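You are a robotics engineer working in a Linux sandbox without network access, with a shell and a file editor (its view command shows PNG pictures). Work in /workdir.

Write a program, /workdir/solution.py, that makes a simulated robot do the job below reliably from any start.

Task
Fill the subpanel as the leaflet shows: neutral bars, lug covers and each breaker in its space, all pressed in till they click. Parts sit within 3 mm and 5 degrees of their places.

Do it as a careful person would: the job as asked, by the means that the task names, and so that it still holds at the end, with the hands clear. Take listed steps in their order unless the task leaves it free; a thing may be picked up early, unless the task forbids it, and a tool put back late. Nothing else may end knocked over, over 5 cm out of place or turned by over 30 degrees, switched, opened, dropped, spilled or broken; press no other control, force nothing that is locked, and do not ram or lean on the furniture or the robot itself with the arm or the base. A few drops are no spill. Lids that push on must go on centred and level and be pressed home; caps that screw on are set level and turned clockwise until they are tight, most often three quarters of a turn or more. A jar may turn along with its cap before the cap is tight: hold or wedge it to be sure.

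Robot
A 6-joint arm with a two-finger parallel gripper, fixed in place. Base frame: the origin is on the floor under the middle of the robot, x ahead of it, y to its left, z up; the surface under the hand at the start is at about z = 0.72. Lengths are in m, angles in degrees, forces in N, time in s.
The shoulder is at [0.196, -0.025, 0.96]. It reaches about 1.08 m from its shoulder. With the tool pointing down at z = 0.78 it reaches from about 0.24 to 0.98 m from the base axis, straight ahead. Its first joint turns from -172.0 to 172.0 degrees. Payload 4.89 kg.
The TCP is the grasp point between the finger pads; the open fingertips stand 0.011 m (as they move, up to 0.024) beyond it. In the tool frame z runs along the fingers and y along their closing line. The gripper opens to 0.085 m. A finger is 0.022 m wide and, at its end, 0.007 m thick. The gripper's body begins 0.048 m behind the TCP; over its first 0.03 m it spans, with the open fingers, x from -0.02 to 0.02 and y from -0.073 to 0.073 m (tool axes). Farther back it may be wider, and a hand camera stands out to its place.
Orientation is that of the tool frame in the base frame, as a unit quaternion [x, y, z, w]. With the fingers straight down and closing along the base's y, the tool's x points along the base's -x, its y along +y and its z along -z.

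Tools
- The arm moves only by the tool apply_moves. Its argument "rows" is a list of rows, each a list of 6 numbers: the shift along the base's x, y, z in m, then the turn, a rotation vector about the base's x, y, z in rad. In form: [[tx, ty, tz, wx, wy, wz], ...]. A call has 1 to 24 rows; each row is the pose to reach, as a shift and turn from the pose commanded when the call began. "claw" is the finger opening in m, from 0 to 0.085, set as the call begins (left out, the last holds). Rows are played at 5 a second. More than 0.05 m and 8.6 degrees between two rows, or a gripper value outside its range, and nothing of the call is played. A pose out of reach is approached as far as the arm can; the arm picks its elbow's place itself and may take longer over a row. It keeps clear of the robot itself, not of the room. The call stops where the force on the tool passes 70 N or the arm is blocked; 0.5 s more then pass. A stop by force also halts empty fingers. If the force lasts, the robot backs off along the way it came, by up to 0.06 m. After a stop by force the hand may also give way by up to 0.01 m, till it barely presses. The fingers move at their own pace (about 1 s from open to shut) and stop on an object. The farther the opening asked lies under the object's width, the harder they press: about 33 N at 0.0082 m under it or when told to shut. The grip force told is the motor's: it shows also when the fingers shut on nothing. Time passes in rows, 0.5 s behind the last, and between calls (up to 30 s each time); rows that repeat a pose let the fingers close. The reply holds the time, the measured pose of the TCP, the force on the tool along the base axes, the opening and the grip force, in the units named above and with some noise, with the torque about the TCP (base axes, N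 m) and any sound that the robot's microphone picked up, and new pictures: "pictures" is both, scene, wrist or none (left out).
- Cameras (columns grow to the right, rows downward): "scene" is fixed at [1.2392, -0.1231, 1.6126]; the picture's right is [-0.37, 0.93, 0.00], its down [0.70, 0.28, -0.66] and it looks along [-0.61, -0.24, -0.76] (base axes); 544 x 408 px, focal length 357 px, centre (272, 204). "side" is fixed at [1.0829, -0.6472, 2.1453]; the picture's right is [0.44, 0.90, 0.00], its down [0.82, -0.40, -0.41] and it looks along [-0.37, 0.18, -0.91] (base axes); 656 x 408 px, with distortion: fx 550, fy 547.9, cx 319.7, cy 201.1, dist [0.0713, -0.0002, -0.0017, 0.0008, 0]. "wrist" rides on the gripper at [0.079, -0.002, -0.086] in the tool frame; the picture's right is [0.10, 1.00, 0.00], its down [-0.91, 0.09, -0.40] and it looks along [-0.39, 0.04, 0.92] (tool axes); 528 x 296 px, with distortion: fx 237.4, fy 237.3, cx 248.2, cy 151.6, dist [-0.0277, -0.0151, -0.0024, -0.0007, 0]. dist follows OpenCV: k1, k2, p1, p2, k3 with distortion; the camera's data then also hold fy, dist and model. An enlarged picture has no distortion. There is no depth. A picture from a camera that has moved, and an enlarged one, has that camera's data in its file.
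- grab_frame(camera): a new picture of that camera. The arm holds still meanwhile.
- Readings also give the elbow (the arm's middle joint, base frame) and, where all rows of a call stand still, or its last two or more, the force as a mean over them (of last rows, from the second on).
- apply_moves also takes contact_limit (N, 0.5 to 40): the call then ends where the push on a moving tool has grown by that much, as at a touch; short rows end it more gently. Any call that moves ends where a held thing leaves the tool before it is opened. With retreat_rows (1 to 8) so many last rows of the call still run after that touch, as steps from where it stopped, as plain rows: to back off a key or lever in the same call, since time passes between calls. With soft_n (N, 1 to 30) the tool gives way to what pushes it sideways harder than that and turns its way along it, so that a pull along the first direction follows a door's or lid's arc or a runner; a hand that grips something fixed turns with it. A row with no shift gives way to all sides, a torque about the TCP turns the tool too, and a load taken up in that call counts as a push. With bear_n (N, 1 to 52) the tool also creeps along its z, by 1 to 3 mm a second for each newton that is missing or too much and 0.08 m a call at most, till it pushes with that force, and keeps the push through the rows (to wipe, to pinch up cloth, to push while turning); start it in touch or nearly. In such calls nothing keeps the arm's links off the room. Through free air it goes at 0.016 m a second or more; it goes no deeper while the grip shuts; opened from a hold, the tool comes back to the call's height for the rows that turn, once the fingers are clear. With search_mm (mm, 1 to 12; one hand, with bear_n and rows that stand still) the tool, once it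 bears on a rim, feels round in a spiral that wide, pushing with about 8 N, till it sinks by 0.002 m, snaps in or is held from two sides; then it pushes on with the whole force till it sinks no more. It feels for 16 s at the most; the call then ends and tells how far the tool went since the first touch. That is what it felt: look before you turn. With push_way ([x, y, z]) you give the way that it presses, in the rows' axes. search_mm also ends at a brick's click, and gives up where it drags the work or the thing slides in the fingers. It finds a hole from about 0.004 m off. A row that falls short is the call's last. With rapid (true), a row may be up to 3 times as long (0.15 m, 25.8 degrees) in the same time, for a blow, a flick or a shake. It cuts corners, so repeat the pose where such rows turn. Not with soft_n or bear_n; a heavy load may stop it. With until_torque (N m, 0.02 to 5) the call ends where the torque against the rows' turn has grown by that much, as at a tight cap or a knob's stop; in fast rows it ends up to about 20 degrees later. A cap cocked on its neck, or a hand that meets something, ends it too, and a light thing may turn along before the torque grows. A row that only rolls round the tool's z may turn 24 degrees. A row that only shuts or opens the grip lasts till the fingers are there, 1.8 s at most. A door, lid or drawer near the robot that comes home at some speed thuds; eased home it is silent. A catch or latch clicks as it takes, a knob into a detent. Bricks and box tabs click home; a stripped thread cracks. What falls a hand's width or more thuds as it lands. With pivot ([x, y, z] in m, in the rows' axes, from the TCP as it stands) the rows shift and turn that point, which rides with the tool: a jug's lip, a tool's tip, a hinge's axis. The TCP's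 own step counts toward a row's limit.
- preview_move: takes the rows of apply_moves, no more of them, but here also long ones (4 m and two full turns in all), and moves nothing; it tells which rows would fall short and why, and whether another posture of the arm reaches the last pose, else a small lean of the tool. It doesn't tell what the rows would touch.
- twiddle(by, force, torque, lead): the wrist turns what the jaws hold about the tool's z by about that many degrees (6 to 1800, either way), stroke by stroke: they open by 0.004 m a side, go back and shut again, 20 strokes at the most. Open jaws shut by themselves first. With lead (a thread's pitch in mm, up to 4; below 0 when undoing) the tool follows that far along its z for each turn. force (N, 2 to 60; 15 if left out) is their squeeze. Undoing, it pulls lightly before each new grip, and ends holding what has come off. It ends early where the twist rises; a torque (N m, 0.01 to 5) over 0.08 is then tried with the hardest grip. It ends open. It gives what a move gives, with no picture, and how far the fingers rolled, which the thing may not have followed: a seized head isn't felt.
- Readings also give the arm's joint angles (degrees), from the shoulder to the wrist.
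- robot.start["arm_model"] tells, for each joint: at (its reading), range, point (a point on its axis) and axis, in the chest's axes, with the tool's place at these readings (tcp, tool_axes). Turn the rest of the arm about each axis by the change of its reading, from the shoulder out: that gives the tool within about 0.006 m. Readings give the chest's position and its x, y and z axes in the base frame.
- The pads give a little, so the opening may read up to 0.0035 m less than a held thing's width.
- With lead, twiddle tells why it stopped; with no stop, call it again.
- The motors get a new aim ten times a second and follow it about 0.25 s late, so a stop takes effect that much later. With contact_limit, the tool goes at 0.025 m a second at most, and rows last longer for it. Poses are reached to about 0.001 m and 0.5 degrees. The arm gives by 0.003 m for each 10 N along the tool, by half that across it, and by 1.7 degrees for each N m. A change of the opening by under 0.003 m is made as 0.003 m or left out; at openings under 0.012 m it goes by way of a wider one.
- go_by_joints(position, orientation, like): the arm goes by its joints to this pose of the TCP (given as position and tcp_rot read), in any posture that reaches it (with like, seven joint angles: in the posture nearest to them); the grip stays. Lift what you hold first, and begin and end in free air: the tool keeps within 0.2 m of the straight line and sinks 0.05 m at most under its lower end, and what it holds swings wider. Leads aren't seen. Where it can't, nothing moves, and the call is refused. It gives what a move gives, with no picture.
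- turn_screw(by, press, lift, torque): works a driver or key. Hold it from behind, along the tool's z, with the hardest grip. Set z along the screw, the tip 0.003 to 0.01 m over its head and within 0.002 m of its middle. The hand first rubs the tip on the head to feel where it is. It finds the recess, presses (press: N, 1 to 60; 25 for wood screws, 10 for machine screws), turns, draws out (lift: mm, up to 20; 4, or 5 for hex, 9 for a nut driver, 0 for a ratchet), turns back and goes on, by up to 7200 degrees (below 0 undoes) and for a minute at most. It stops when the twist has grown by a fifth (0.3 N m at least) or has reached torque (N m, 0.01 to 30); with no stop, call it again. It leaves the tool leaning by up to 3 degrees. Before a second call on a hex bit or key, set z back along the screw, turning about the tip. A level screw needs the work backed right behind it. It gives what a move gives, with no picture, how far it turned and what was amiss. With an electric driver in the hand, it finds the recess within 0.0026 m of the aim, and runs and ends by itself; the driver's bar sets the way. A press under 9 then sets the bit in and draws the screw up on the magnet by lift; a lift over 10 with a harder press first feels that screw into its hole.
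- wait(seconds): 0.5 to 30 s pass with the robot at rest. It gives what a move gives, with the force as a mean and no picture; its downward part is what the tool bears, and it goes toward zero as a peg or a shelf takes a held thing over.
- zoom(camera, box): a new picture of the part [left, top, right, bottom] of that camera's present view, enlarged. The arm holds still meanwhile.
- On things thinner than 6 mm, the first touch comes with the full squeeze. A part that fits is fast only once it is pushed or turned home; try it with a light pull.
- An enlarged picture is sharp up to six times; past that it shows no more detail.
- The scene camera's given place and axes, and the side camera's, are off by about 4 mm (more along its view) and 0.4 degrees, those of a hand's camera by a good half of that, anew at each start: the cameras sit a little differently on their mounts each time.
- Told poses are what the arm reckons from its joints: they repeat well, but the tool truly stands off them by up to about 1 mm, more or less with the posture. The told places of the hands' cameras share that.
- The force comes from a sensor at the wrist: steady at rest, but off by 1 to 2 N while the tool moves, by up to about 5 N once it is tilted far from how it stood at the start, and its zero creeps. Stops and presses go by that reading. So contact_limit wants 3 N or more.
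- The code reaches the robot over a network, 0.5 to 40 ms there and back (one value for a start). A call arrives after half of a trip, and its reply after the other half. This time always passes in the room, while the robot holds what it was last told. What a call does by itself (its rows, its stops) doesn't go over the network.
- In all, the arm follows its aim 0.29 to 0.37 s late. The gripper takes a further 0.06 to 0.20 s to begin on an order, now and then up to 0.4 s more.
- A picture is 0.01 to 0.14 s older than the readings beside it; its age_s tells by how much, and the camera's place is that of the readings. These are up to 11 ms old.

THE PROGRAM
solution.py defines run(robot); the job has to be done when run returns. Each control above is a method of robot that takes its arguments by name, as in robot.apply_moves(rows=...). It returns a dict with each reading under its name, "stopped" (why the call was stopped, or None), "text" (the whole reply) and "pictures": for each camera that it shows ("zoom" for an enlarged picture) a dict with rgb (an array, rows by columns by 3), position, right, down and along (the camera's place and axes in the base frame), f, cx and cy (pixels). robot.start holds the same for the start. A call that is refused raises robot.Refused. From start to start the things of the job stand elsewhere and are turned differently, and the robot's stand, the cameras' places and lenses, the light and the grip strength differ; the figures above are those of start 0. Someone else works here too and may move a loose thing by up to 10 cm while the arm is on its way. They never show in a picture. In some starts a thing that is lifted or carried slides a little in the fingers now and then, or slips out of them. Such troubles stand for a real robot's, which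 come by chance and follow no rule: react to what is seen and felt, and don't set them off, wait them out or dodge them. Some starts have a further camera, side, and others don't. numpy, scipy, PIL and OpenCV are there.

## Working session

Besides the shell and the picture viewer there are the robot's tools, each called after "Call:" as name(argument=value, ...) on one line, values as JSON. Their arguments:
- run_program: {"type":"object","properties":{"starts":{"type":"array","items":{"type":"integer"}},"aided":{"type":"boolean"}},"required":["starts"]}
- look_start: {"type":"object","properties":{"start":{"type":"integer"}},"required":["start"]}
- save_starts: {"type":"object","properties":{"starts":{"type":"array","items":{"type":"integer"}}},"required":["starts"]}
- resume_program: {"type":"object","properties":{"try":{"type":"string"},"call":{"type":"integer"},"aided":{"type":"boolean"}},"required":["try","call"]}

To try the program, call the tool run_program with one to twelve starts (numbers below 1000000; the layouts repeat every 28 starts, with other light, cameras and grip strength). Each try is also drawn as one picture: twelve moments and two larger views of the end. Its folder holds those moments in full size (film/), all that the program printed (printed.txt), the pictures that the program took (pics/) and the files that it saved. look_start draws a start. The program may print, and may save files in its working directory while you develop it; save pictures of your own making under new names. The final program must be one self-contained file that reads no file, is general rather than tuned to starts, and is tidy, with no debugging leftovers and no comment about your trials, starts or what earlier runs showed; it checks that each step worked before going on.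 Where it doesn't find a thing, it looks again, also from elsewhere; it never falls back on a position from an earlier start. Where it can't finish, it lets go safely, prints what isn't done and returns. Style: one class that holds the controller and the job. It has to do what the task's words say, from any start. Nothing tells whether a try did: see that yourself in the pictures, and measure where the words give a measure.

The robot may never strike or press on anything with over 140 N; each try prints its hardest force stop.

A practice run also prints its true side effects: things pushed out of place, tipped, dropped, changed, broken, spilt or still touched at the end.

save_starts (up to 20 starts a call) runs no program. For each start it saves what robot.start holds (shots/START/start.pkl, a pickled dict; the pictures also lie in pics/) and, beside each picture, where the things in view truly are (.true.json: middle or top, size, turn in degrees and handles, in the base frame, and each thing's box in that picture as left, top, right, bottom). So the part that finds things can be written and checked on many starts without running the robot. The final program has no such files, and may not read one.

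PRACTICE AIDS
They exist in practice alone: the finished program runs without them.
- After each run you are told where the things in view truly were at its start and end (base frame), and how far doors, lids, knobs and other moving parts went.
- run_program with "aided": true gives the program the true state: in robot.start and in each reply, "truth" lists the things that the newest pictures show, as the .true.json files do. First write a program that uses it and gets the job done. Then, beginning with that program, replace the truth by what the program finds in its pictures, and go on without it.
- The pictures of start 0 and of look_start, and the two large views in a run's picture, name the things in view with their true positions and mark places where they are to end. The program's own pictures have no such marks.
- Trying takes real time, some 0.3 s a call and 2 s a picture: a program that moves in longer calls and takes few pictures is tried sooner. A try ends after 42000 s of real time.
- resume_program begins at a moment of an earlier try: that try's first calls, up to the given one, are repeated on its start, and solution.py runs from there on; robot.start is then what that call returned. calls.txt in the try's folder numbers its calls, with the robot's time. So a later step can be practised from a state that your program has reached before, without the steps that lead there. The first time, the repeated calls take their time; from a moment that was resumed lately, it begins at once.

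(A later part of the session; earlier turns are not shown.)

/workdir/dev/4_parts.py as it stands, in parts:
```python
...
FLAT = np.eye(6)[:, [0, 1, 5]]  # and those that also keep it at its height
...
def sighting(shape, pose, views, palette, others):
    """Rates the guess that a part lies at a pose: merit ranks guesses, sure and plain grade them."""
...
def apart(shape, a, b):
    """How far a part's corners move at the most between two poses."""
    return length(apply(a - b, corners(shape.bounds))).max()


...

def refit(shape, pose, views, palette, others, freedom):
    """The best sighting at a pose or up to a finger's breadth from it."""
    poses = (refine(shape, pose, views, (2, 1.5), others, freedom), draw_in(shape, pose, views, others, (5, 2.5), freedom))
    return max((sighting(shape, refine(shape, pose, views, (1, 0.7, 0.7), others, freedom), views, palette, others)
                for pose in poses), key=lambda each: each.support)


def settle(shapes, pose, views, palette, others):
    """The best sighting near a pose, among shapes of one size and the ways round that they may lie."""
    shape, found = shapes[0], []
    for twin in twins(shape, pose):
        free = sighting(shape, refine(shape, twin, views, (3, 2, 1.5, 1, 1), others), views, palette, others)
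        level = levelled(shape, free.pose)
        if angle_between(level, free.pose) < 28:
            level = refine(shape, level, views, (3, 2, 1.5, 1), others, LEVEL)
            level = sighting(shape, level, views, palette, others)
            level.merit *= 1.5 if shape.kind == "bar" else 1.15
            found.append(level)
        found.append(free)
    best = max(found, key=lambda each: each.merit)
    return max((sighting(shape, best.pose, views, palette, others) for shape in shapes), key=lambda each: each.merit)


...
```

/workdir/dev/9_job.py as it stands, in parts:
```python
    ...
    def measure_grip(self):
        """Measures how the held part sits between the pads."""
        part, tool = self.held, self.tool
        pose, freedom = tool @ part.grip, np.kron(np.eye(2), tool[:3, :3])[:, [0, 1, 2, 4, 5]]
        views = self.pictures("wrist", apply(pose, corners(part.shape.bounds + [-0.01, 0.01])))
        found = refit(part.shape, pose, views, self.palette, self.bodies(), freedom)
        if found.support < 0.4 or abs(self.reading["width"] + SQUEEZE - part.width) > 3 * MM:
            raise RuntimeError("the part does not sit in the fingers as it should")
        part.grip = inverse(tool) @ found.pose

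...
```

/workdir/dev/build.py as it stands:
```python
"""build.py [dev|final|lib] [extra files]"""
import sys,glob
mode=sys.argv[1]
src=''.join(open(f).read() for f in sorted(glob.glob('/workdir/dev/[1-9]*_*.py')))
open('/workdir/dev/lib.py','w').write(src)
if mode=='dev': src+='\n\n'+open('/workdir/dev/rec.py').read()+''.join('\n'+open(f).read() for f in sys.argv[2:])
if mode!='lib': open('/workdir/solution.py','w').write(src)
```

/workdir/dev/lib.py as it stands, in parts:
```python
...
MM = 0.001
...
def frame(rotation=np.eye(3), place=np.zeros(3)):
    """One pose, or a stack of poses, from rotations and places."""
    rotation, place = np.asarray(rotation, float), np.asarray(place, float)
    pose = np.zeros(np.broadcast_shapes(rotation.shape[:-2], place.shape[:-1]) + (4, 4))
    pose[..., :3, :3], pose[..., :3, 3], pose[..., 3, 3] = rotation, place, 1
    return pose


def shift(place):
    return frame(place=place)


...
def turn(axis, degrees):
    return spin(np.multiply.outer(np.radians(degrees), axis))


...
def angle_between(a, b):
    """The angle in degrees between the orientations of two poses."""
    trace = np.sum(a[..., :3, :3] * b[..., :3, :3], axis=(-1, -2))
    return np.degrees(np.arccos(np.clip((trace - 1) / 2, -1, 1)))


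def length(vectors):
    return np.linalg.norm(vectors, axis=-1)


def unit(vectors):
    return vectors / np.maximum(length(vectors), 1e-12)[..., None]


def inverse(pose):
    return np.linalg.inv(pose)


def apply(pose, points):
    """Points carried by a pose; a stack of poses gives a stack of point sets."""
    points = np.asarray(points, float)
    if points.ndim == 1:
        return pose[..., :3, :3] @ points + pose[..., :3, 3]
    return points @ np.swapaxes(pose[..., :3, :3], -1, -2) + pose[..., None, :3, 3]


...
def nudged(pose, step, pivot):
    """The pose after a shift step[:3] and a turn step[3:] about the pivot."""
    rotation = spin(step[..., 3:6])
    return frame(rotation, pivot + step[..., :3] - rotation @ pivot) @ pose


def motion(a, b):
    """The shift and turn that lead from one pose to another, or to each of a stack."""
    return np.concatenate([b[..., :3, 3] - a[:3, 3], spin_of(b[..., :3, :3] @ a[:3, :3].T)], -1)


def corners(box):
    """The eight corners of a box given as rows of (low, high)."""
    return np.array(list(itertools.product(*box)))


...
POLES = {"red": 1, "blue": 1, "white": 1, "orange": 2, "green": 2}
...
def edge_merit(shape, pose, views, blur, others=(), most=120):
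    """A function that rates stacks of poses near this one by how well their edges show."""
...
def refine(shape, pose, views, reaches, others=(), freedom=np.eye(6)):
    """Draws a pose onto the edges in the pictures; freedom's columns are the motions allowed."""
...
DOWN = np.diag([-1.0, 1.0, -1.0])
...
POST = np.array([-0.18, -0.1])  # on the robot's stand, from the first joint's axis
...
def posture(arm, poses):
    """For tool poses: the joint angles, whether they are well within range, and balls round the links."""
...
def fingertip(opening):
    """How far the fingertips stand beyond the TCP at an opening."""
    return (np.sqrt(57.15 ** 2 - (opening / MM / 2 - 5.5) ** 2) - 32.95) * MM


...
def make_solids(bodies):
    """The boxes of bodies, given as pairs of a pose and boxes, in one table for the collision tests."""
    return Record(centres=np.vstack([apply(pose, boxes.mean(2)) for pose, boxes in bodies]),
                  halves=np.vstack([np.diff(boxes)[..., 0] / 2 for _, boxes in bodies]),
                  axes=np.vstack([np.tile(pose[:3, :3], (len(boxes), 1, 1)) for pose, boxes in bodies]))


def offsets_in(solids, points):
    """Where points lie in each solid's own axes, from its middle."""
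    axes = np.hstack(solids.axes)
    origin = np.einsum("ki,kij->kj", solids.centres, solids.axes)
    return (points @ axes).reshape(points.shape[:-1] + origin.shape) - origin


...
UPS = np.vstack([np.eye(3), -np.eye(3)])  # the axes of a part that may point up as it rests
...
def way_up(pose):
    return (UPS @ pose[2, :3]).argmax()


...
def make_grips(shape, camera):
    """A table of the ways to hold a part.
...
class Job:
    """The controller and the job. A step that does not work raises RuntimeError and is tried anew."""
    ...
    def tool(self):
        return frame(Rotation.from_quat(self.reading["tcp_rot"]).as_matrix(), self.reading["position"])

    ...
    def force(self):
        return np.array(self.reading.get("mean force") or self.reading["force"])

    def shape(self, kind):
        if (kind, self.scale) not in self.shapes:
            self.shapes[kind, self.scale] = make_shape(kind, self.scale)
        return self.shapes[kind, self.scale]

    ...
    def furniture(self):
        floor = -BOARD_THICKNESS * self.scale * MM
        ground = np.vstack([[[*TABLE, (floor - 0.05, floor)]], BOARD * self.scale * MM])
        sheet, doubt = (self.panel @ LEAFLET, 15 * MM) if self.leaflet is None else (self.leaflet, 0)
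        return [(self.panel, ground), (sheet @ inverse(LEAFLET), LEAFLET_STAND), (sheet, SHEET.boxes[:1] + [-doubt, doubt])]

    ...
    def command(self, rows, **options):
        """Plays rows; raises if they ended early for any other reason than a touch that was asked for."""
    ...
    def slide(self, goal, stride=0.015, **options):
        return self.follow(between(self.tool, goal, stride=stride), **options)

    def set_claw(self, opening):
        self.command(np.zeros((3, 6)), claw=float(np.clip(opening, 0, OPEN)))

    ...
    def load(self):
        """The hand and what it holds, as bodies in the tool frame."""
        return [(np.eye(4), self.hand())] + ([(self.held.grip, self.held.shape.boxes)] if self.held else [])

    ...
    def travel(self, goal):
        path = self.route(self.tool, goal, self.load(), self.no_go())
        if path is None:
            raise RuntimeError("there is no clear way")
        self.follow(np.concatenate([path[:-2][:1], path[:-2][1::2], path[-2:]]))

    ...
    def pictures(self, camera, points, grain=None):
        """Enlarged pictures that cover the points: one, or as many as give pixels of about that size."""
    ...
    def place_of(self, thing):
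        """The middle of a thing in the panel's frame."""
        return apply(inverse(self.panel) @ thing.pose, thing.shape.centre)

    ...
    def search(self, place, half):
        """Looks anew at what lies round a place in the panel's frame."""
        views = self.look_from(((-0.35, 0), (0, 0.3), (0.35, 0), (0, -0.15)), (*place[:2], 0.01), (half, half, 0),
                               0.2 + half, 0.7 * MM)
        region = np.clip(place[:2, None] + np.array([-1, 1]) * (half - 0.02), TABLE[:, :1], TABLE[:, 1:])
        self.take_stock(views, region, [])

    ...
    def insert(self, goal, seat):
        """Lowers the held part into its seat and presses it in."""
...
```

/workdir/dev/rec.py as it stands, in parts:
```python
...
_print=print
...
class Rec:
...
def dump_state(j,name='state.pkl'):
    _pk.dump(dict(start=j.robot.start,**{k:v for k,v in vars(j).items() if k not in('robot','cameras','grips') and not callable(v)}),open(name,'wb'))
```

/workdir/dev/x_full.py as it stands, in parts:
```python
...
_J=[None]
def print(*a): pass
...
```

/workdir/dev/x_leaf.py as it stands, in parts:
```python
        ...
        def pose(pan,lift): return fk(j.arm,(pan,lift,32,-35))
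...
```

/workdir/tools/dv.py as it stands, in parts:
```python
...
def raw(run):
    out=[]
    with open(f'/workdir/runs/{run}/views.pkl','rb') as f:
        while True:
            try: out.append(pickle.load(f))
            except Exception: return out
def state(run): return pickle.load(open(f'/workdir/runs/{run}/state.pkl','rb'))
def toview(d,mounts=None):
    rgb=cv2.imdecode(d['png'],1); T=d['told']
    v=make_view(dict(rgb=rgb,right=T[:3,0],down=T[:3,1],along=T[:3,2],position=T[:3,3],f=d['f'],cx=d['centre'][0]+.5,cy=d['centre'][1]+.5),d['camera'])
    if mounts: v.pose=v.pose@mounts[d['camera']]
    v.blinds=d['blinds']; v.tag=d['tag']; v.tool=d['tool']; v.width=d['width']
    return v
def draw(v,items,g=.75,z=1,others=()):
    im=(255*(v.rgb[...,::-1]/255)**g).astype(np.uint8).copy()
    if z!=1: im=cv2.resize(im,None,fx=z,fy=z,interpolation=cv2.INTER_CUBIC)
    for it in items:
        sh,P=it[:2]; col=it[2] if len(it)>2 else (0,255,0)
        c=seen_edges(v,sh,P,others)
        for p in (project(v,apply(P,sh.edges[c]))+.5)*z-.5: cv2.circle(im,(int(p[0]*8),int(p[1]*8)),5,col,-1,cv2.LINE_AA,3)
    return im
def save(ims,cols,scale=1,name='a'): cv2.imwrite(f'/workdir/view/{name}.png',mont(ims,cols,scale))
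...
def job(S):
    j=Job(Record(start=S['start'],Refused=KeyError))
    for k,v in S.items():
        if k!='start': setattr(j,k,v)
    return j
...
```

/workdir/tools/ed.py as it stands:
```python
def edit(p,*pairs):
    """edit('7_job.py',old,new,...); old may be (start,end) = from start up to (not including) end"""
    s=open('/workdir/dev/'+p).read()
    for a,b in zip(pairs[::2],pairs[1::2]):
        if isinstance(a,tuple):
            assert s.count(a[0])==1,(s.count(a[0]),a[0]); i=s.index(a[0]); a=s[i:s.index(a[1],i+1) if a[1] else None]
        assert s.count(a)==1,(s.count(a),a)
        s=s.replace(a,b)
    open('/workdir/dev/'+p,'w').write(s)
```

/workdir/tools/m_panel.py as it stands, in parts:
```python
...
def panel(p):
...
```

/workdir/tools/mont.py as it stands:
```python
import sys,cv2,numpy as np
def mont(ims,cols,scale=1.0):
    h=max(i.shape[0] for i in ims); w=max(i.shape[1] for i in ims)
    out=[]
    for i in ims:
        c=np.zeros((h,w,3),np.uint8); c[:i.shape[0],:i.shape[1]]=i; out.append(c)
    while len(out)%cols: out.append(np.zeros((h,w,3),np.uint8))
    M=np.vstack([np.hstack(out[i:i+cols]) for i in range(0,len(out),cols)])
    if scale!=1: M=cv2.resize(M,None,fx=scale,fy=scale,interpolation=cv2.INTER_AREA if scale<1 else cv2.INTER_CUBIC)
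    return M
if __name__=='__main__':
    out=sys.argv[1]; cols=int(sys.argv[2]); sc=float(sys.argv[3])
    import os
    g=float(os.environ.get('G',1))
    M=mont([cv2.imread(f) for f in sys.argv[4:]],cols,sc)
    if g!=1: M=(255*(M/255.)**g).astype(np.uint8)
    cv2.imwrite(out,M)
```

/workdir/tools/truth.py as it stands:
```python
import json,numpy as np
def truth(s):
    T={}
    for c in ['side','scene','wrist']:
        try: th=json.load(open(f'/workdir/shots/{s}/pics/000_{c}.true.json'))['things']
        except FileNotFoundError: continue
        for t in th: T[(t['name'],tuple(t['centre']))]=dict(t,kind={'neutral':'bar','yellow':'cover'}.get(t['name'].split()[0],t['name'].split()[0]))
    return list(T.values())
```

```bash
cd /workdir && cat > tools/lg.py <<'E'
"""lg.py run [c0 c1]: compact log; without range only the unusual events"""
import sys,re
def short(l):
    l=re.sub(r'^\[\d+s c(\d+) v(\d+)\]',r'\1/\2',l.strip()); l=re.sub(r'np.int64|array|[\'",]| skew 0|\.(?=[ \]])','',l); l=re.sub(r'\[ +','[',re.sub(' +',' ',l))
    l=l.replace('stopped in row','row').replace('; the commanded pose is now the measured one','').replace(' _c]',']').replace('the force on the tool passed its limit at','FORCE').replace('out of reach approached as far as the arm can:','REACH')
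    return re.sub(r'\(the readings are from af[^\[\]]*','',l)[:150]
L=open(f'/workdir/runs/{sys.argv[1]}/log.txt').read().split('\n')
if len(sys.argv)>2:
    for l in L:
        m=re.match(r'\[\d+s c(\d+)',l)
        if m and int(sys.argv[2])<=int(m[1])<=int(sys.argv[3]): print(short(l))
else:
    seen={}
    for l in L:
        if not l or re.search(r'  at |  fit |  seat |clicked True|lean 0>0 .*SEAT|\] inspect|! \[.stopped|\^\^|~~',l): continue
        k=re.sub(r'[-\d.\s]','',l)[:45]+(l.split('lean')[0][-16:] if 'PICK' in l else ''); seen[k]=seen.get(k,0)+1
        if seen[k]<=2: print(short(l))
    print('repeats:',{k[5:30]:n for k,n in seen.items() if n>2})
E
python3 tools/lg.py 015_start18 96 122 | cut -d' ' -f2-; python3 tools/lg.py 015_start18 292 316 | cut -d' ' -f2-;
```

```text
inspect 16 parts of 16 ba^1@-366
survey 16 parts of 16 ba^1@-366
PICK bar up 2 [306 113 9] lean 0>0 w12+12 SEAT
fit confirm bar sup 0.91 n189 (0.3 -0.3 -0.0|-0.0 0.0 -0.4) w23.6 true [0.1 -0.1 -0.7]
fit measure_grip bar sup 0.87 n112 (0.6 -0.3 -0.8|-0.0 -0.2 -0.1) w11.6 true [-0.4 -0 0.5]
fit measure_grip bar sup 0.80 n113 (-0.3 0.2 -0.3|0.0 0.1 0.2) w11.6 true [-0.4 -0.2 0.5]
at (-0.3 0.0 9.2|-0.5 -0.1 -0.4) F [0 0 -2] M [-0.1 0.1 0 ]
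seat (0.1 0.3 0.6|0.0 0.0 -0.0)
fit measure_grip bar sup 0.81 n113 (-0.5 -0.1 0.9|0.0 0.3 -0.1) w11.6 true [0.4 0.1 -0.3]
at (0.0 0.8 10.2|0.3 0.3 0.1) F [0 -0 -1] M [0 0.1 0 ]
at (0.9 0.0 9.1|-0.1 -0.1 0.1) F [0 -0 -0] M [-0 0 0]
at (-0.1 0.1 1.2|-0.1 0.3 0.2) F [1 0 -0] M [0 0.1 0 ] T
at (-0.0 0.3 1.1|-0.3 0.2 0.2) F [1 -1 3] M [-0 0.1 0 ]
at (0.1 0.5 1.1|-0.1 0.3 0.1) F [0 -2 9] M [-0.1 0.2 -0 ]
at (0.2 0.6 1.0|-0.1 0.3 0.1) F [-0 -4 14] M [-0.1 0.2 -0 ]
at (0.2 0.3 1.0|0.0 0.4 0.4) F [-0 -1 19] M [-0.2 0.2 -0.1]
at (0.3 0.4 0.9|-0.0 0.3 0.3) F [1 -4 23] M [-0.3 0.1 -0.1]
at (0.3 0.5 0.8|0.3 0.1 0.3) F [0 -1 28] M [-0.2 0.2 -0 ]
at (0.3 0.3 0.1|-0.0 0.3 0.2) F [0 -3 31] M [-0.2 0.3 0.2] snap
at (0.3 0.3 0.2|-0.0 0.3 0.2) F [1 1 -0] M [-0.1 0.1 0 ] snap
fit measure_grip red sup 0.89 n136 (0.1 -0.1 -0.2|-0.0 -0.3 -0.2) w42.4 true [0.2 -0.4 0.1]
at (3.3 0.1 15.3|0.1 -0.1 0.1) F [-0 -0 -1] M [0.1 -0.1 0 ] snap
seat (-0.0 -0.2 0.1|0.0 0.0 0.0)
fit measure_grip red sup 0.82 n136 (0.1 0.4 0.1|-0.0 0.2 0.3) w42.4 true [-0.3 -0.5 0 ]
at (-0.7 -0.0 15.9|0.1 0.1 0.0) F [-1 0 -2] M [-0 -0.1 0 ]
at (0.2 -0.9 13.4|0.1 0.1 0.0) F [-0 -0 -2] M [0.1 -0 0 ]
at (-0.6 -0.5 11.5|-0.1 0.4 0.2) F [-3 0 -2] M [-0 0 0.1] T
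at (1.3 0.1 15.2|-0.0 -0.4 0.3) F [-1 0 -2] M [-0 -0.1 0 ]
fit measure_grip red sup 0.80 n137 (0.1 0.0 0.1|0.0 0.1 -0.1) w42.4 true [-0.2 -1 0.2]
at (0.2 -0.8 15.5|-0.4 0.0 -0.4) F [-0 0 -2] M [-0 -0.1 0 ]
at (-0.3 0.5 13.7|0.4 -0.0 0.1) F [-0 -0 -3] M [0.1 -0.1 0 ]
at (-0.5 -0.0 9.2|0.1 0.1 0.1) F [-0 1 -1] M [-0.1 -0.1 0 ] T
at (-0.7 0.0 8.5|0.1 0.1 -0.0) F [0 2 3] M [-0.1 -0 0 ]
at (-0.5 -0.0 7.9|0.1 0.1 -0.0) F [1 2 6] M [0 -0 0]
at (-0.7 -0.1 6.9|0.1 0.2 -0.0) F [-1 1 10] M [0 -0 0]
at (-0.6 -0.1 6.6|0.2 0.2 0.2) F [-0 2 16] M [0 0 -0.2]
at (-0.5 0.2 5.2|-0.2 0.2 0.3) F [0 3 19] M [0.4 0.1 0 ]
at (-0.5 0.2 5.1|-0.1 0.1 0.3) F [1 4 24] M [0.1 0.1 0 ]
at (-0.5 0.2 4.7|0.1 -0.1 0.1) F [1 -0 26] M [-0.2 0.2 0.1]
at (-0.7 0.1 4.4|0.1 -0.1 0.1) F [2 2 31] M [0.1 0.2 0.1]
! [row 3: FORCE 70 N ] [0.0 0.4 1.2]
ERR row 3: FORCE 70 N [insert press] [-111 -0 84]
! [heard: pop] [-0.2 0.4 -2.7]
PUT AWAY
```

```bash
cd /workdir && python3 - <<'E'
import pickle,re
T=set()
for s in (7,18,27):
    f=open(f'runs/015_start{s}/snaps.pkl','rb')
    try:
        while 1:
            d=pickle.load(f)
            for l in d['reading']['text'].split('\n'):
                if 'reach' in l or 'stop' in l or 'hardest' in l: T.add(re.sub(r'[\d.]+','#',l))
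    except EOFError: pass
print(*T,sep='\n')
E
grep -rhoa "stopped in row[^']*as much as was asked[^'\"]*" runs/006_start0/printed.txt runs/00*/log.txt 2>/dev/null | head -1 | cut -c1-400
python3 tools/lg.py 015_start18 795 835 | cut -d' ' -f2- | sed 's/M \[.*\]//' | awk 'NR%2==0 || /T|fit|ERR|>/' | cut -c1-90; echo; python3 tools/lg.py 015_start27 288 316 | cut -d' ' -f2- | sed 's/M \[.*\]//' | awk 'NR%2==0 || /T|fit|ERR|>|snap/' | cut -c1-90; grep -h 'fit check' runs/015_start{18,27}/log.txt | awk '$8<0.62' | cut -c25-130
```

```text
out of reach, approached as far as the arm can: row # (row #: the arm would meet the robot's body; short by # m and # degrees)
stops so far: #, the hardest at # N
stopped in row 13: the force on the tool changed by as much as was asked; the commanded pose now lies on the row
at (0.9 -0.2 -8.4|-0.2 -0.5 0.1) F [7 0 3] 
at (3.6 -0.6 -11.9|0.0 -0.3 -0.2) F [10 1 8] 
at (6.5 -0.8 -15.4|-0.1 -0.2 0.4) F [12 0 12] 
at (6.7 -0.7 -15.9|-0.2 -0.1 0.2) F [7 2 22] 
at (6.8 -0.7 -16.1|-0.2 -0.5 0.3) F [4 4 33] 
at (6.2 -0.8 -16.2|-0.3 -0.1 0.1) F [6 2 42] 
at (5.4 -1.9 -18.0|-0.4 -0.0 0.1) F [2 1 50] 
at (4.4 -2.0 -19.6|-0.2 -0.1 0.0) F [0 1 58] 
at (3.7 -2.2 -21.1|-0.2 -0.2 0.1) F [2 1 -0] 
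-> clicked False
PRESS HOME blue
at [110.7 -0.2 120.2] F [0 1 -2]
at [109 -0.1 90.5] F [-0 1 -1] T
at [110 0.3 89 ] F [-0 1 1]
at [109.8 -1.1 87.8] F [1 -0 9]
at [109.1 -3.5 86.3] F [4 -2 15]
at [107.9 -6.4 82.6] F [1 -3 20]
at [108 -2.3 69.2] F [-1 1 2]
at [108.1 -3.8 67.7] F [2 -0 9]
! [row 2: the held thing left the tool] [-0.1 1.6 0.9]
ERR row 2: the held thing left the tool [press_home press] [109 -3 58]
PRESS HOME blue
at [110.2 0.5 120.7] F [0 1 -0]
at [110.4 -0 120.6] F [-0 1 0]
-> False False

at (0.4 -0.1 22.8|0.1 -0.1 -0.2) F [-0 -0 0]  snap
seat (-0.1 -0.1 0.2|0.0 0.0 -0.2)
fit measure_grip cover sup 0.82 n114 (0.0 0.1 0.3|1.1 0.0 0.0) w26.4 true [1 0.3 0.1]
at (-0.5 0.3 22.1|0.0 0.2 -0.2) F [-0 0 0] 
at (-0.0 0.1 2.5|-0.2 -0.1 -0.1) F [0 -1 1]  T
at (-0.1 0.1 2.1|-0.1 -0.0 -0.1) F [-0 -0 12] 
at (-0.4 -0.3 1.6|-0.1 -0.0 -0.1) F [1 3 24] 
at (-0.6 -0.3 1.3|-0.7 0.2 -0.1) F [1 2 33] 
-> clicked False
at [-136.3 82.9 99.3] F [0 -0 0]
at [-136 85.5 86.3] F [0 0 1] T
at [-136 85.4 86.1] F [-1 3 12]
at [-136 85.5 85.9] F [-2 3 24]
at [-136 85.6 85.9] F [-0 3 35]
at [-135.7 85.9 84.8] F [-0 2 38] snap
at [-135.7 85.9 85.1] F [0 0 1] snap
at [-135.7 86.1 99.8] F [0 0 0] snap
-> True True
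PICK cover up 5 [-496 133 -4] lean 45>45 w26+20 (table (1) ([-511. 225. -1]))
```

```bash
cd /workdir && python3 tools/lg.py 015_start18 770 795 | cut -d' ' -f2- | cut -c1-90; grep -h 'fit check' runs/015_start{18,27}/log.txt | sed 's/.*check_seats //; s/w8.*//' | awk '{s=$0; gsub(/[()|]/," ",s); n=split(s,a," "); m=0; for(i=5;i<=10;i++) if(a[i]>1.2||a[i]<-1.2) m=1; if(m||$3<0.62) print}'; python3 - <<'E'
import re,numpy as np
for s in (7,18,27):
    o=[];prev=None;kind=''
    for l in open(f'/workdir/runs/015_start{s}/log.txt'):
        m=re.search(r'PICK (\w\w)',l)
        if m: kind=m[1]
        m=re.search(r'at \((\S+) (\S+) (\S+)\|.*F \[ *(\S+) +(\S+) +(\S+)\]',l)
        if m:
            if 'snap' in l and prev and 'snap' not in prev[0]: o.append('%s:%s/%.0f>%s/%.0f'%(kind,prev[1][3],float(prev[1][6]),m[3],float(m[6])))
            prev=l,m
    print(s,*o)
E
```

```text
at (-0.6 0.4 4.7|-0.4 0.3 0.0) F [2 3 24] M [-0.1 0.1 0 ]
at (-0.6 0.3 4.6|-0.4 0.4 0.0) F [1 3 27] M [0 0.2 -0.2]
at (-0.7 0.4 0.2|-0.2 0.6 0.4) F [2 -0 26] M [-0.1 0.3 0 ] snap
at (-0.6 0.3 0.3|-0.2 0.6 0.5) F [0 0 0] M [0 0 0] snap
-> clicked True
PICK blue up 2 [-505 -3 18] lean 0>0 w42+20 SEAT
fit confirm blue sup 0.78 n192 (0.7 0.6 0.0|-0.0 -0.0 0.0) w62.4 true [-1 -0.6 -0.2]
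fit measure_grip blue sup 0.86 n139 (-0.6 0.5 -0.7|0.0 1.3 -0.3) w42.4 true [-0.3 0 -0.1]
fit measure_grip blue sup 0.72 n85 (-21.1 -0.8 -3.4|-1.0 36.2 0.6) w42.4 true [16.6 0.3 13
at (3.1 -0.7 15.7|-0.1 0.0 0.2) F [3 0 -0] M [-0 0.5 -0 ] snap
seat (-0.3 0.3 -0.3|0.0 0.0 0.2)
fit measure_grip blue sup 0.73 n73 (0.0 -0.4 -4.5|0.4 0.3 -0.0) w42.4 true [16 0.3 18.3]
at (-0.7 0.9 15.0|0.3 0.3 0.2) F [3 0 -1] M [-0.1 0.4 -0.1]
at (-0.2 0.3 13.6|-0.1 -0.0 0.2) F [2 1 -0] M [-0.1 0.4 -0.1]
at (-0.6 0.1 -2.4|-0.1 -0.0 0.2) F [2 1 -0] M [-0.1 0.4 -0.1]
at (-0.4 0.0 -4.4|-0.1 -0.0 0.2) F [2 0 -0] M [-0.1 0.4 -0 ]
at (-0.2 0.4 -7.0|-0.1 -0.0 0.3) F [3 0 -0] M [-0 0.3 0 ]
bar sup 0.78 n618 (0.1 -1.4 -0.3|-9.8 0.2 -0.2) w62.8 true [-0.2  1.2  0.4]
red sup 0.77 n534 (0.0 -0.2 -1.6|-1.0 -0.1 -0.1) w62.8 true [-0.3  0.3  2. ]
white sup 0.76 n482 (0.2 0.2 -0.1|-0.5 -1.8 0.3) w62.8 true [-1.2 -0.4  0.5]
blue sup 0.76 n402 (0.3 0.2 -0.4|-0.2 -1.4 -0.2) w62.8 true [-0.8  0.2  0.8]
bar sup 0.82 n538 (0.0 -2.6 -0.6|-11.4 -0.1 0.0) w63.2 true [0.2 3.  1. ]
bar sup 0.70 n681 (-0.1 -1.0 -0.0|-1.7 0.1 0.1) w63.2 true [ 0.   0.8 -0.2]
orange sup 0.69 n510 (-0.2 -0.3 -1.7|0.3 0.5 0.4) w63.2 true [1.  0.3 2. ]
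red sup 0.67 n362 (0.9 -0.4 -1.2|0.5 -3.0 0.8) w63.2 true [-0.3  0.6  1.5]
red sup 0.67 n346 (0.5 -0.7 -1.4|-1.3 -2.0 0.2) w63.2 true [0.2 0.8 1.7]
blue sup 0.69 n450 (-0.0 -0.6 -0.4|-1.3 1.3 0.4) w63.2 true [0.8 0.5 0.7]
red sup 0.67 n468 (-0.4 -0.2 0.4|-0.9 1.7 -0.0) w63.2 true [0.6 0.7 0.9]
white sup 0.74 n403 (0.2 -0.9 0.3|-0.0 -1.3 -0.1) w63.2 true [ 0.1  1.2 -0. ]
red sup 0.67 n346 (0.6 -0.7 -0.6|0.1 -2.2 0.8) w63.2 true [-0.1  0.9  1. ]
blue sup 0.75 n324 (-0.4 -0.6 -0.7|-1.2 -1.3 -0.5) w63.2 true [0.8 0.7 1. ]
green sup 0.75 n520 (0.1 -0.7 -0.9|-0.4 -1.5 -0.2) w63.2 true [0.2 1.  1.2]
7 ba:0.4/26>-0.6/28 co:1.2/22>0.3/25 co:2.2/28>1.7/32 or:4.2/19>-0.1/18 re:4.9/23>0.8/22 re:4.5/25>0.6/21 wh:4.4/18>1.2/17 bl:4.2/25>0.4/24 bl:4.7/23>0.5/21 re:4.9/29>0.3/27 bl:4.5/19>0.8/17 wh:4.7/15>1.3/14 re:2.3/17>1.0/16 bl:2.8/16>0.9/17 gr:2.7/17>0.6/14
18 ba:0.8/28>0.1/31 ba:0.4/28>-0.4/32 co:1.2/27>0.3/32 co:1.2/27>0.2/33 or:4.2/31>0.1/29 re:4.4/31>15.3/-2 re:4.1/37>0.1/34 re:4.5/27>16.4/-2 re:3.8/36>16.0/-2 re:4.1/31>0.5/28 wh:5.4/31>0.9/27 bl:3.8/29>0.1/26 bl:4.7/28>0.7/26 re:4.3/32>0.4/30 bl:4.5/18>0.5/15 wh:4.2/38>15.3/-1 wh:4.9/31>0.8/27 re:4.6/27>0.2/26 bl:3.8/30>0.5/28 gr:3.6/29>-0.2/27
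27 ba:1.5/14>0.5/17 ba:1.0/19>-0.1/22 co:2.1/4>22.4/0 co:1.5/24>0.7/27 or:3.3/14>0.3/15 re:1.7/14>-0.0/13 re:4.5/15>1.2/17 wh:4.9/15>1.8/16 bl:3.6/12>0.8/14 bl:2.2/14>1.0/13 re:3.7/16>0.5/15 bl:2.9/13>0.9/11 wh:4.7/15>1.5/15 re:1.6/16>0.3/16 bl:3.9/19>0.7/18 gr:3.5/10>0.9/8
```

```bash
cd /workdir && cat >> tools/dv.py <<'E'
def stream(run,name):
    out=[]
    with open(f'/workdir/runs/{run}/{name}.pkl','rb') as f:
        while True:
            try: out.append(pickle.load(f))
            except Exception: return out
def at_call(run,c):
    """the job as at the first snapshot from call c on"""
    d=next(d for d in stream(run,'snaps') if d['call']>=c); j=job(state(run)); j.reading=d['reading']; j.shapes={}
    j.parts=[Record(shape=j.shape(k),pose=P,doubted=False) for k,P in d['parts']]
    for s,(f,k) in zip(j.seats,d['seats']): s.filled,s.clicked,s.shape=f,k,j.shape(s.shape.kind)
    j.grips={k:make_grips(j.shape(k),j.bracket[:3,3]) for k in {s.shape.kind:0 for s in j.seats}}; j.snap=d
    return j
def fit_pics(run,idx,z=1):
    R=raw(run); j=job(state(run)); F={f['views'][0]:f for f in stream(run,'fits') if f['views']}
    return [draw(toview(R[i],j.mounts),[(j.shape(F[i]['kind']),F[i]['found'])] if i in F else [],z=z) for i in idx]
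E
python3 - <<'E'
import sys; sys.path.insert(0,'tools')
from dv import *
j=at_call('015_start27',163); a,e,b,r=posture(j.arm,j.tool[None]); print(j.reading['joint angles'],j.reading['position'],j.tool[:3,2],j.tool[:3,0],j.arm.origin); print(b[0,-9:].T); print(length(b[0,:,:2]-j.arm.origin[:2]-POST)-r)
j=at_call('015_start7',837); T=j.tool; T[2,3]=j.panel[2,3]+.048;a,e,b,r=posture(j.arm,T[None]); sol=make_solids(j.furniture()[1:]); print(a,((length(np.maximum(abs(offsets_in(sol,b))-sol.halves,0)).min(2)-r)*1000).round())
F=[f for f in stream('015_start18','fits') if f['kind']=='blue' and angle_between(f['pose'],f['found'])>20]; i=F[0]['views'][0]
ims=fit_pics('015_start18',[i-1,i])+fit_pics('015_start7',[86,88])
ims+=[cv2.imread('shots/27/pics/000_scene.png')[:296,:528],cv2.imread('shots/0/pics/000_side.png')[:296,:528]]
save(ims,2)
E
```

```text
[-113.2, 34.2, 0.0, 87.2, 59.8, 57.8, -148.4] [0.128, -0.509, 0.9217] [ 0.78  0.47 -0.4 ] [-0.47  0.03 -0.88] [ 0.06 -0.    0.96]
[[-0.18 -0.12 -0.08 -0.04 -0.05 -0.04 -0.08 -0.05 -0.01]
 [-0.52 -0.54 -0.56 -0.58 -0.6  -0.57 -0.63 -0.61 -0.6 ]
 [ 1.11  1.11  1.11  1.11  1.06  1.12  1.03  1.01  0.99]]
[0.22 0.22 0.22 0.22 0.22 0.22 0.22 0.22 0.22 0.22 0.16 0.18 0.21 0.09 0.12 0.12 0.14 0.17 0.2  0.23 0.26 0.29 0.32 0.35 0.38 0.38 0.4  0.42 0.44 0.46 0.43 0.49 0.47 0.46]
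[[  -2.3    30.87  111.56  142.67   89.91 -167.37]] [[249. 246. 245. 245. 246. 249. 253. 259. 265. 273. 239. 247. 256. 201. 243. 217. 181. 146. 111.  77.  45.  18.   5.   7.  13.  16.  22.  52.  87. 118.  77. 158. 154. 149.]]
```

View /workdir/view/a.png

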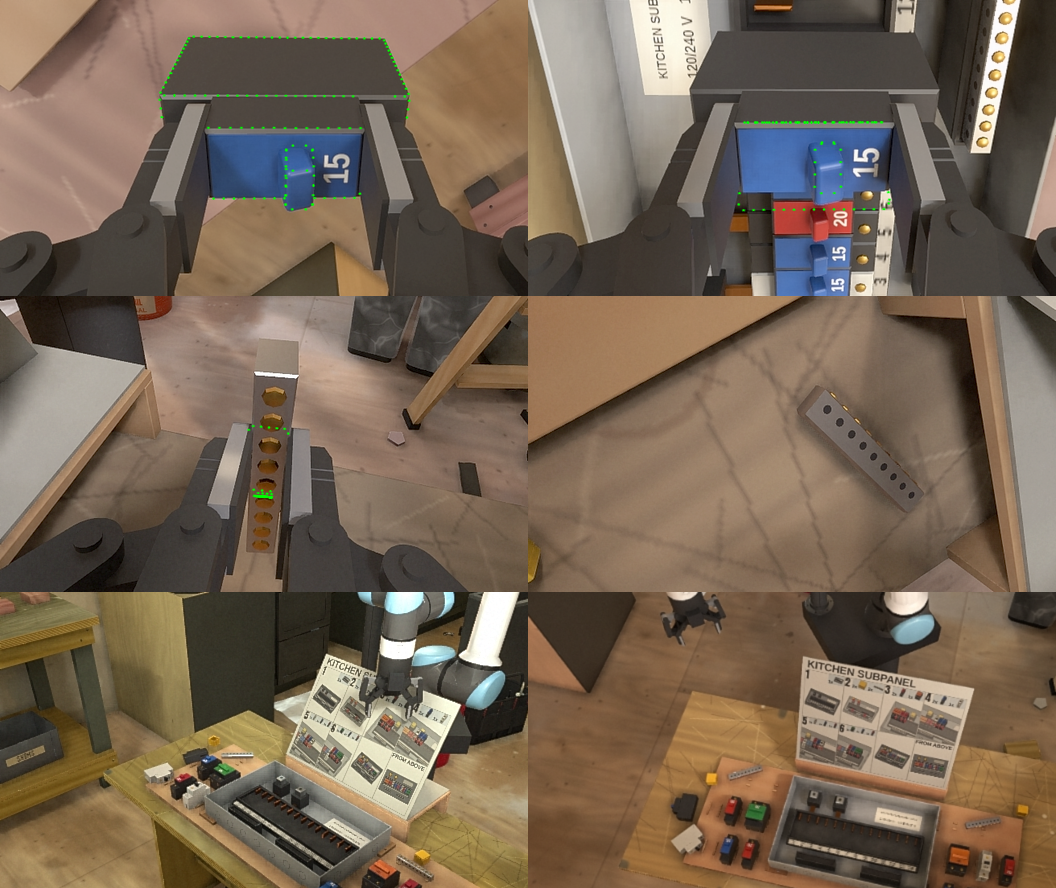

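```bash
cd /workdir && python3 - <<'E'
import sys; sys.path.insert(0,'tools')
from ed import edit
edit('4_parts.py',('def refit(','def settle('),'''def refit(shape, pose, views, palette, others, freedom):
    """The best sighting at a pose, or up to a finger's breadth from it by the first three motions allowed."""
    turning = length(freedom[3:, :3].T) > 0.5
    steps = np.array(list(itertools.product(np.linspace(-1, 1, 11), repeat=3)))
    poses = nudged(pose, steps * np.where(turning, 0.2, 0.009) @ freedom[:, :3].T, apply(pose, shape.centre))
    merits, starts = edge_merit(shape, pose, views, MM, others)(poses) - 0.02 * length(steps), [pose]
    for _ in range(3):
        starts.append(poses[merits.argmax()])
        merits[length(steps - steps[merits.argmax()]) < 0.5] = -1
    found = [sighting(shape, refine(shape, start, views, (2, 1.5, 1, 0.7, 0.7), others, freedom), views, palette, others)
             for start in starts]
    return max(found, key=lambda each: each.support * min(each.count / max(found[0].count, 1), 1) ** 0.5
               - 5 * apart(shape, each.pose, pose))


''')
edit('9_job.py','[:, [0, 1, 2, 4, 5]]','[:, [0, 2, 4, 1, 5]]')
E
python3 dev/build.py lib; cat > tools/t_fit.py <<'E'
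import sys; sys.path.insert(0,'/workdir/tools')
from dv import *
rng=np.random.default_rng(0); E={}
for run in sys.argv[1:]:
    R=raw(run); j=job(state(run)); j.shapes={}; prev=None; t=time.time()
    for f in stream(run,'fits'):
        d=R[f['views'][0]] if f['views'] else None
        if not d or d['tag'] not in('measure_grip','confirm'): continue
        v=toview(d,j.mounts); sh=j.shape(f['kind']); fr=FLAT if d['tag']=='confirm' else np.kron(np.eye(2),d['tool'][:3,:3])[:,[0,2,4,1,5]]
        T=d['truth']; T=T['things'] if isinstance(T,dict) else T
        err=lambda P:min([(np.array(t['centre'])-apply(P,sh.centre))@P[:3,:3]*1000 for t in T or [] if 'centre' in t],key=length,default=np.zeros(3))
        r=refit(sh,f['pose'],[v],j.palette,f['others'],fr); e=err(r.pose)
        P=nudged(r.pose,fr[:,:3]@(rng.uniform(-1,1,3)*[.006,.006,.12]),apply(r.pose,sh.centre)); r2=refit(sh,P,[v],j.palette,f['others'],fr); a=apart(sh,r2.pose,r.pose)*1000
        E.setdefault((d['tag'],f['kind'] if f['kind'] not in POLES else 'br'),[]).append((length(e),a>2,r.support))
        if length(e)>2.5 or apart(sh,r.pose,f['pose'])>.0035 or r.support<.55: print(run[-2:],f['views'][0],d['tag'][:4],f['kind'],'sup %.2f n%d'%(r.support,r.count),'moved',(np.linalg.lstsq(fr,motion(f['pose']@shift(sh.centre),r.pose@shift(sh.centre)),rcond=None)[0][:3]*[1000,1000,57.3]).round(1),'err',e.round(1))
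for k,v in E.items(): v=np.array(v); print(k,len(v),'med err %.1f'%np.median(v[:,0]),'unstable',int(v[:,1].sum()),'sup p10 %.2f'%np.percentile(v[:,2],10))
E
python3 tools/t_fit.py 015_start7 015_start18 015_start27
```

```text
t7 86 meas bar sup 0.50 n122 moved [-0.6  0.8 -0.8] err [-1.5  0.3 -0.4]
t7 87 meas bar sup 0.83 n73 moved [-3.4 -4.3 -2.1] err [-19.6  -1.2  -5.2]
t7 263 meas cover sup 0.79 n115 moved [-2.1  2.4  0.7] err [-3.1 -0.8 -2. ]
t7 264 meas cover sup 0.73 n114 moved [-1.2  1.   1.9] err [-2.5 -0.4 -1.5]
t7 265 conf cover sup 0.85 n96 moved [-3.6 -5.1  0.2] err [-5.7  0.9  1.6]
t7 318 meas blue sup 0.84 n132 moved [-1.2  1.1 -0.7] err [ 1.3 -0.9  2. ]
t7 336 meas red sup 0.91 n137 moved [-0.1 -0.3  0.5] err [0.7 0.8 2.4]
t7 337 conf red sup 0.83 n167 moved [-1.4  0.4 -0.1] err [1.  0.9 2.8]
t7 357 meas blue sup 0.90 n167 moved [-0.1  0.1  0.1] err [-0.3  0.3  2.5]
18 76 meas bar sup 0.77 n114 moved [-1.4  2.5 -0.7] err [-1.9 -0.3  2.4]
18 80 meas bar sup 0.87 n113 moved [-0.4  0.2 -0.1] err [-2.4  0.3  0.9]
18 165 meas blue sup 0.83 n151 moved [1.1 6.1 1. ] err [ 0.  -0.7 -0.2]
18 212 meas red sup 0.83 n145 moved [-1.1  2.5 -2.3] err [0.5 0.6 1.4]
18 213 meas red sup 0.88 n146 moved [-2.   3.4 -1.2] err [-0.8 -0.1  4.5]
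18 225 meas blue sup 0.86 n79 moved [ 4.6 -5.9 -0. ] err [16.1 -0.2  6.2]
27 81 meas bar sup 0.83 n91 moved [-1.7  1.8 -1.5] err [-1.2  0.4  1.3]
27 128 meas cover sup 0.92 n70 moved [-2.5  1.9 -1.4] err [0.1 0.2 3.5]
27 129 meas cover sup 0.89 n63 moved [ 0.3 -0.2  0.3] err [ 0.3 -0.3  2.5]
27 130 conf cover sup 0.85 n109 moved [ 0.4 -0.3  0.4] err [0.3 1.4 4.6]
27 131 meas cover sup 0.86 n110 moved [ 0.9 -4.2  1.8] err [ 0.7  0.2 -0.1]
27 166 conf blue sup 0.84 n167 moved [-0.7 -0.8  0.1] err [ 1.4 -0.3  2.3]
27 208 conf green sup 0.83 n236 moved [-0.8 -1.2  0. ] err [1.9 0.5 2.1]
('confirm', 'bar') 12 med err 1.1 unstable 2 sup p10 0.77
('measure_grip', 'bar') 27 med err 1.4 unstable 11 sup p10 0.74
('confirm', 'cover') 11 med err 1.5 unstable 0 sup p10 0.85
('measure_grip', 'cover') 26 med err 1.2 unstable 6 sup p10 0.83
('confirm', 'br') 54 med err 1.3 unstable 0 sup p10 0.70
('measure_grip', 'br') 144 med err 1.1 unstable 4 sup p10 0.74
```

```bash
cd /workdir && python3 - <<'E'
import sys; sys.path.insert(0,'tools')
from dv import *
save(fit_pics('015_start18',[222,223,225])+fit_pics('015_start7',[87,263,265]),3,.8)
print([(f['views'],f['kind'],int(angle_between(f['pose'],f['found']))) for f in stream('015_start18','fits') if angle_between(f['pose'],f['found'])>12])
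E
```

```text
[([222], 'blue', 36)]
```

View /workdir/view/a.png

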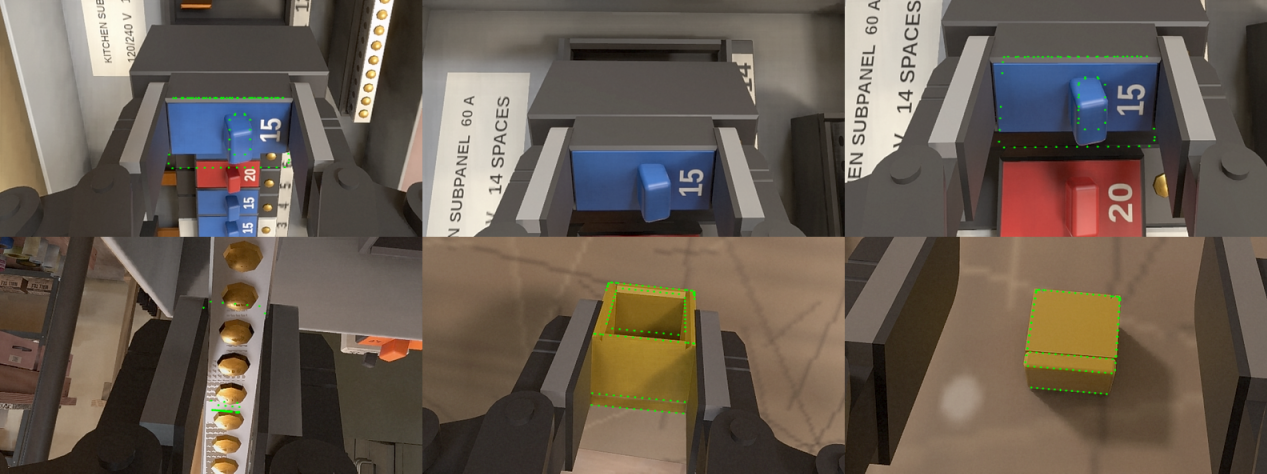

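```bash
cd /workdir && cat > /tmp/d.py <<'E'
import sys; sys.path.insert(0,'/workdir/tools')
from dv import *
for run in sys.argv[1:]:
    R=raw(run); j=job(state(run)); j.shapes={}; E={}
    for f in stream(run,'fits'):
        d=R[f['views'][0]] if f['views'] else None
        if not d or d['tag']!='measure_grip': continue
        sh=j.shape(f['kind']); T=d['truth']; T=T['things'] if isinstance(T,dict) else T
        c=apply(f['found'],sh.centre); e=min([np.array(t['centre'])-c for t in T if 'centre' in t],key=length); los=unit(c-d['told'][:3,3])
        if length(e)<.006: E.setdefault(f['kind'] if f['kind'] not in POLES else 'br%d'%POLES[f['kind']],[]).append((e@los,e@np.cross(los,d['tool'][:3,1]),e@d['tool'][:3,1],d['width']/j.scale))
    for k,v in E.items(): v=np.array(v)*1000; print(run[-2:],k,len(v),'mean los,perp,y',v[:,:3].mean(0).round(1),'sd',v[:,:3].std(0).round(1),'w',sorted(set(v[:,3].round(1).tolist()))[:5])
E
python3 /tmp/d.py 015_start7 015_start18 015_start27; for s in 7 18 27; do python3 - $s <<'E'
import re,sys
n=0;o=[]
for l in open(f'/workdir/runs/015_start{sys.argv[1]}/log.txt'):
    if 'PICK' in l: k=l.split('PICK ')[1][:2]
    if '  seat' in l: n=0; st=l.split('(')[1].split('|')[0]
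    if 'fit measure' in l: n+=1
    if '-> clicked' in l: o.append(f'{k}{n}({st})' if n>1 else k)
print(*o)
E
done
```

```text
t7 bar 7 mean los,perp,y [-0.7 -0.  -0.3] sd [0.4 0.6 0.3] w [12.1, 17.9]
t7 cover 7 mean los,perp,y [-1.1  0.1 -0.2] sd [0.8 0.3 0.4] w [27.0]
t7 br2 6 mean los,perp,y [-1.9 -0.4  0.5] sd [0.2 0.5 0.4] w [44.1]
t7 br1 37 mean los,perp,y [-1.1 -0.2  0.2] sd [0.7 0.5 0.7] w [43.7, 44.1, 75.7]
18 bar 8 mean los,perp,y [-0.8 -0.1  0.1] sd [1.  0.5 0.3] w [12.0, 17.8]
18 cover 8 mean los,perp,y [-0.9  0.3 -0.1] sd [0.7 0.3 0.2] w [26.9]
18 br1 52 mean los,perp,y [-0.   0.   0.1] sd [0.5 0.3 0.3] w [24.9, 43.9, 76.2]
18 br2 7 mean los,perp,y [-0.6  0.3  0.2] sd [0.2 0.2 0.3] w [43.9]
27 bar 9 mean los,perp,y [ 0.2 -0.4  0.1] sd [0.9 0.6 0.6] w [11.9, 18.2]
27 cover 9 mean los,perp,y [-0.7 -0.4  0.5] sd [1.  0.5 0.4] w [26.7, 27.2]
27 br2 6 mean los,perp,y [-0.8 -0.5 -0.5] sd [0.5 0.3 0.6] w [44.0]
27 br1 34 mean los,perp,y [-0.2 -0.7 -0.3] sd [0.6 0.5 0.6] w [44.0, 75.7, 76.1]
ba co co or re re wh bl bl re bl wh re bl gr
ba ba co co or2(-0.3 -0.1 0.1) re re wh bl bl re bl wh re bl bl gr
ba ba co co or re re wh bl bl re bl wh re bl gr
```

```bash
cd /workdir && cat > tools/embed.py <<'E'
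"""embed.py run call -> dev/x_state.py: restore(j) sets a Job to the snapshot of that run"""
import sys,base64,zlib; sys.path.insert(0,'/workdir/tools')
from dv import *
run,c=sys.argv[1],int(sys.argv[2]); S=state(run); d=next(d for d in stream(run,'snaps') if d['call']>=c); print('call',d['call'])
S['shapes']={}; S['parts']=[]; S['seats']=[(s.shape.kind,s.pose) for s in S['seats']]; del S['reading']
for p in S['start']['pictures'].values(): p['rgb']=np.zeros_like(p['rgb'])
open('/workdir/dev/x_state.py','w').write('''
def restore(robot):
    import base64,zlib
    S,d=_pk.loads(zlib.decompress(base64.b64decode(%r)))
    r=Rec(robot); now=r.start; r.start=S.pop('start'); j=Job(r); vars(j).update(S); j.reading=now; j.aim=j.tool
    j.seats=[Record(shape=j.shape(k),pose=P,filled=f,clicked=c,tries=0) for (k,P),(f,c) in zip(j.seats,d['seats'])]
    j.parts=[Record(shape=j.shape(k),pose=P,doubted=False) for k,P in d['parts']]; j.astray=d['astray']
    j.grips={k:make_grips(j.shape(k),j.bracket[:3,3]) for k in {s.shape.kind:0 for s in j.seats}}; dump_state(j)
    return j
'''%base64.b64encode(zlib.compress(pickle.dumps((S,d)))))
E
python3 tools/embed.py 015_start27 125; cat > dev/x_drag.py <<'E'
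def run(robot):
    j=_J[0]=restore(robot)
    for at,lean,way in(((-.43,-.11),30,(-.05,0)),((-.36,.12),0,(0,-.03)),((-.49,.13),0,(0,.05)),((-.45,.02),20,(-.05,0))):
      try:
        p=min(j.parts,key=lambda p:length(j.place_of(p)[:2]-at)); up=UPS[way_up(p.pose)]
        top=apply(p.pose,p.shape.centre+up*(abs(up)@(p.shape.bounds[:,1]-p.shape.centre))+(Y*.011 if p.shape.kind=='cover' else 0))
        T=frame(j.panel[:3,:3]@turn(X,-lean)@turn(Z,180)@DOWN,top)@shift(-fingertip(0)*Z)
        j.set_claw(0); j.travel(shift(.1*Z)@T); j.slide(shift(.015*Z)@T); j.slide(shift(-.01*Z)@T,2*MM,contact_limit=4); j.command([[0,0,-.003,0,0,0]]*3); o=[(j.force@j.panel[:3,:3]).round(1)]
        w=j.panel[:3,:2]@way/2
        for k in range(2): j.command(np.outer([.2,.4,.6,.8,1,1],np.r_[w,0,0,0])); o.append((j.force@j.panel[:3,:3]).round(1))
        j.slide(shift(.1*Z)@j.tool); b=j.place_of(p); j.pictures('wrist',apply(p.pose,3*corners(p.shape.bounds)))
        c=[t for t in j.robot.truth if t['name'].startswith({'bar':'neu','cover':'yel'}.get(p.shape.kind,p.shape.kind))]
        _print(p.shape.kind,*o,'moved',min([(apply(inverse(j.panel),t['centre'])-b)*1000 for t in c],key=length).round())
      except Exception as e: _print(repr(e))
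E
python3 dev/build.py dev dev/x_full.py dev/x_state.py dev/x_drag.py
```

```text
call 125
```

Call:
resume_program(try="015_start27", call=125, aided=true)

```text
start 27: the program ran to its end; ended at 245 s after 37 calls; force stops 0; side effects: none; picture: runs/016_start27/film.png
truly, at the start (base frame, m): neutral bar middle [0.22, -0.573, 0.737], turned -85.0 degrees; neutral bar middle [0.688, -0.103, 0.74], turned -133.0 degrees; yellow lug cover middle [0.123, -0.66, 0.728], turned -122.0 degrees; yellow lug cover middle [0.654, -0.081, 0.743], turned 129.0 degrees; orange double breaker middle [0.747, -0.188, 0.765], turned 47.0 degrees; red breaker middle [0.795, -0.137, 0.765], turned 47.0 degrees; red breaker middle [0.42, -0.697, 0.765], turned 47.0 degrees; white breaker middle [0.348, -0.78, 0.743], turned -133.0 degrees; blue breaker middle [0.858, -0.229, 0.765], turned -133.0 degrees; blue breaker middle [0.225, -0.702, 0.737], turned -133.0 degrees; red breaker middle [0.898, -0.186, 0.765], turned 47.0 degrees; blue breaker middle [0.813, -0.31, 0.765], turned -136.0 degrees; white breaker middle [0.46, -0.655, 0.765], turned -133.0 degrees; red breaker middle [0.835, -0.094, 0.765], turned -133.0 degrees; blue breaker middle [0.324, -0.64, 0.765], turned 47.0 degrees; green double breaker middle [0.372, -0.589, 0.765], turned 47.0 degrees
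truly, at the end (base frame, m): neutral bar middle [0.239, -0.594, 0.737], turned -83.0 degrees; neutral bar middle [0.688, -0.103, 0.74], turned -133.0 degrees; yellow lug cover middle [0.088, -0.627, 0.728], turned -123.0 degrees; yellow lug cover middle [0.654, -0.081, 0.743], turned 129.0 degrees; orange double breaker middle [0.747, -0.188, 0.765], turned 47.0 degrees; red breaker middle [0.795, -0.137, 0.765], turned 47.0 degrees; red breaker middle [0.42, -0.697, 0.765], turned 47.0 degrees; white breaker middle [0.328, -0.802, 0.738], turned -140.0 degrees; blue breaker middle [0.858, -0.229, 0.765], turned -133.0 degrees; blue breaker middle [0.21, -0.719, 0.735], turned -111.0 degrees; red breaker middle [0.898, -0.186, 0.765], turned 47.0 degrees; blue breaker middle [0.813, -0.31, 0.765], turned -136.0 degrees; white breaker middle [0.46, -0.655, 0.765], turned -133.0 degrees; red breaker middle [0.835, -0.094, 0.765], turned -133.0 degrees; blue breaker middle [0.324, -0.64, 0.765], turned 47.0 degrees; green double breaker middle [0.372, -0.589, 0.765], turned 47.0 degrees
white [ 2.  -0.1  6.4] [ 0.5 -0.5  4.3] [ 1.4 -0.9  0.4] moved [-29.   0.  -6.]
bar [2.1 1.5 8. ] [-0.6  2.1  7.4] [-1.6  3.9  7.8] moved [ -1. -28.  -0.]
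cover [1.4 0.3 6.6] [ 0.2 -1.8  6.4] [ 0.4 -1.9  6.5] moved [ 1. 48.  0.]
blue [ 1.1 -0.2  6.6] [ 0.6 -0.3  0.5] [ 1.  -0.7  0.5] moved [-22.  -0.  -2.]
```

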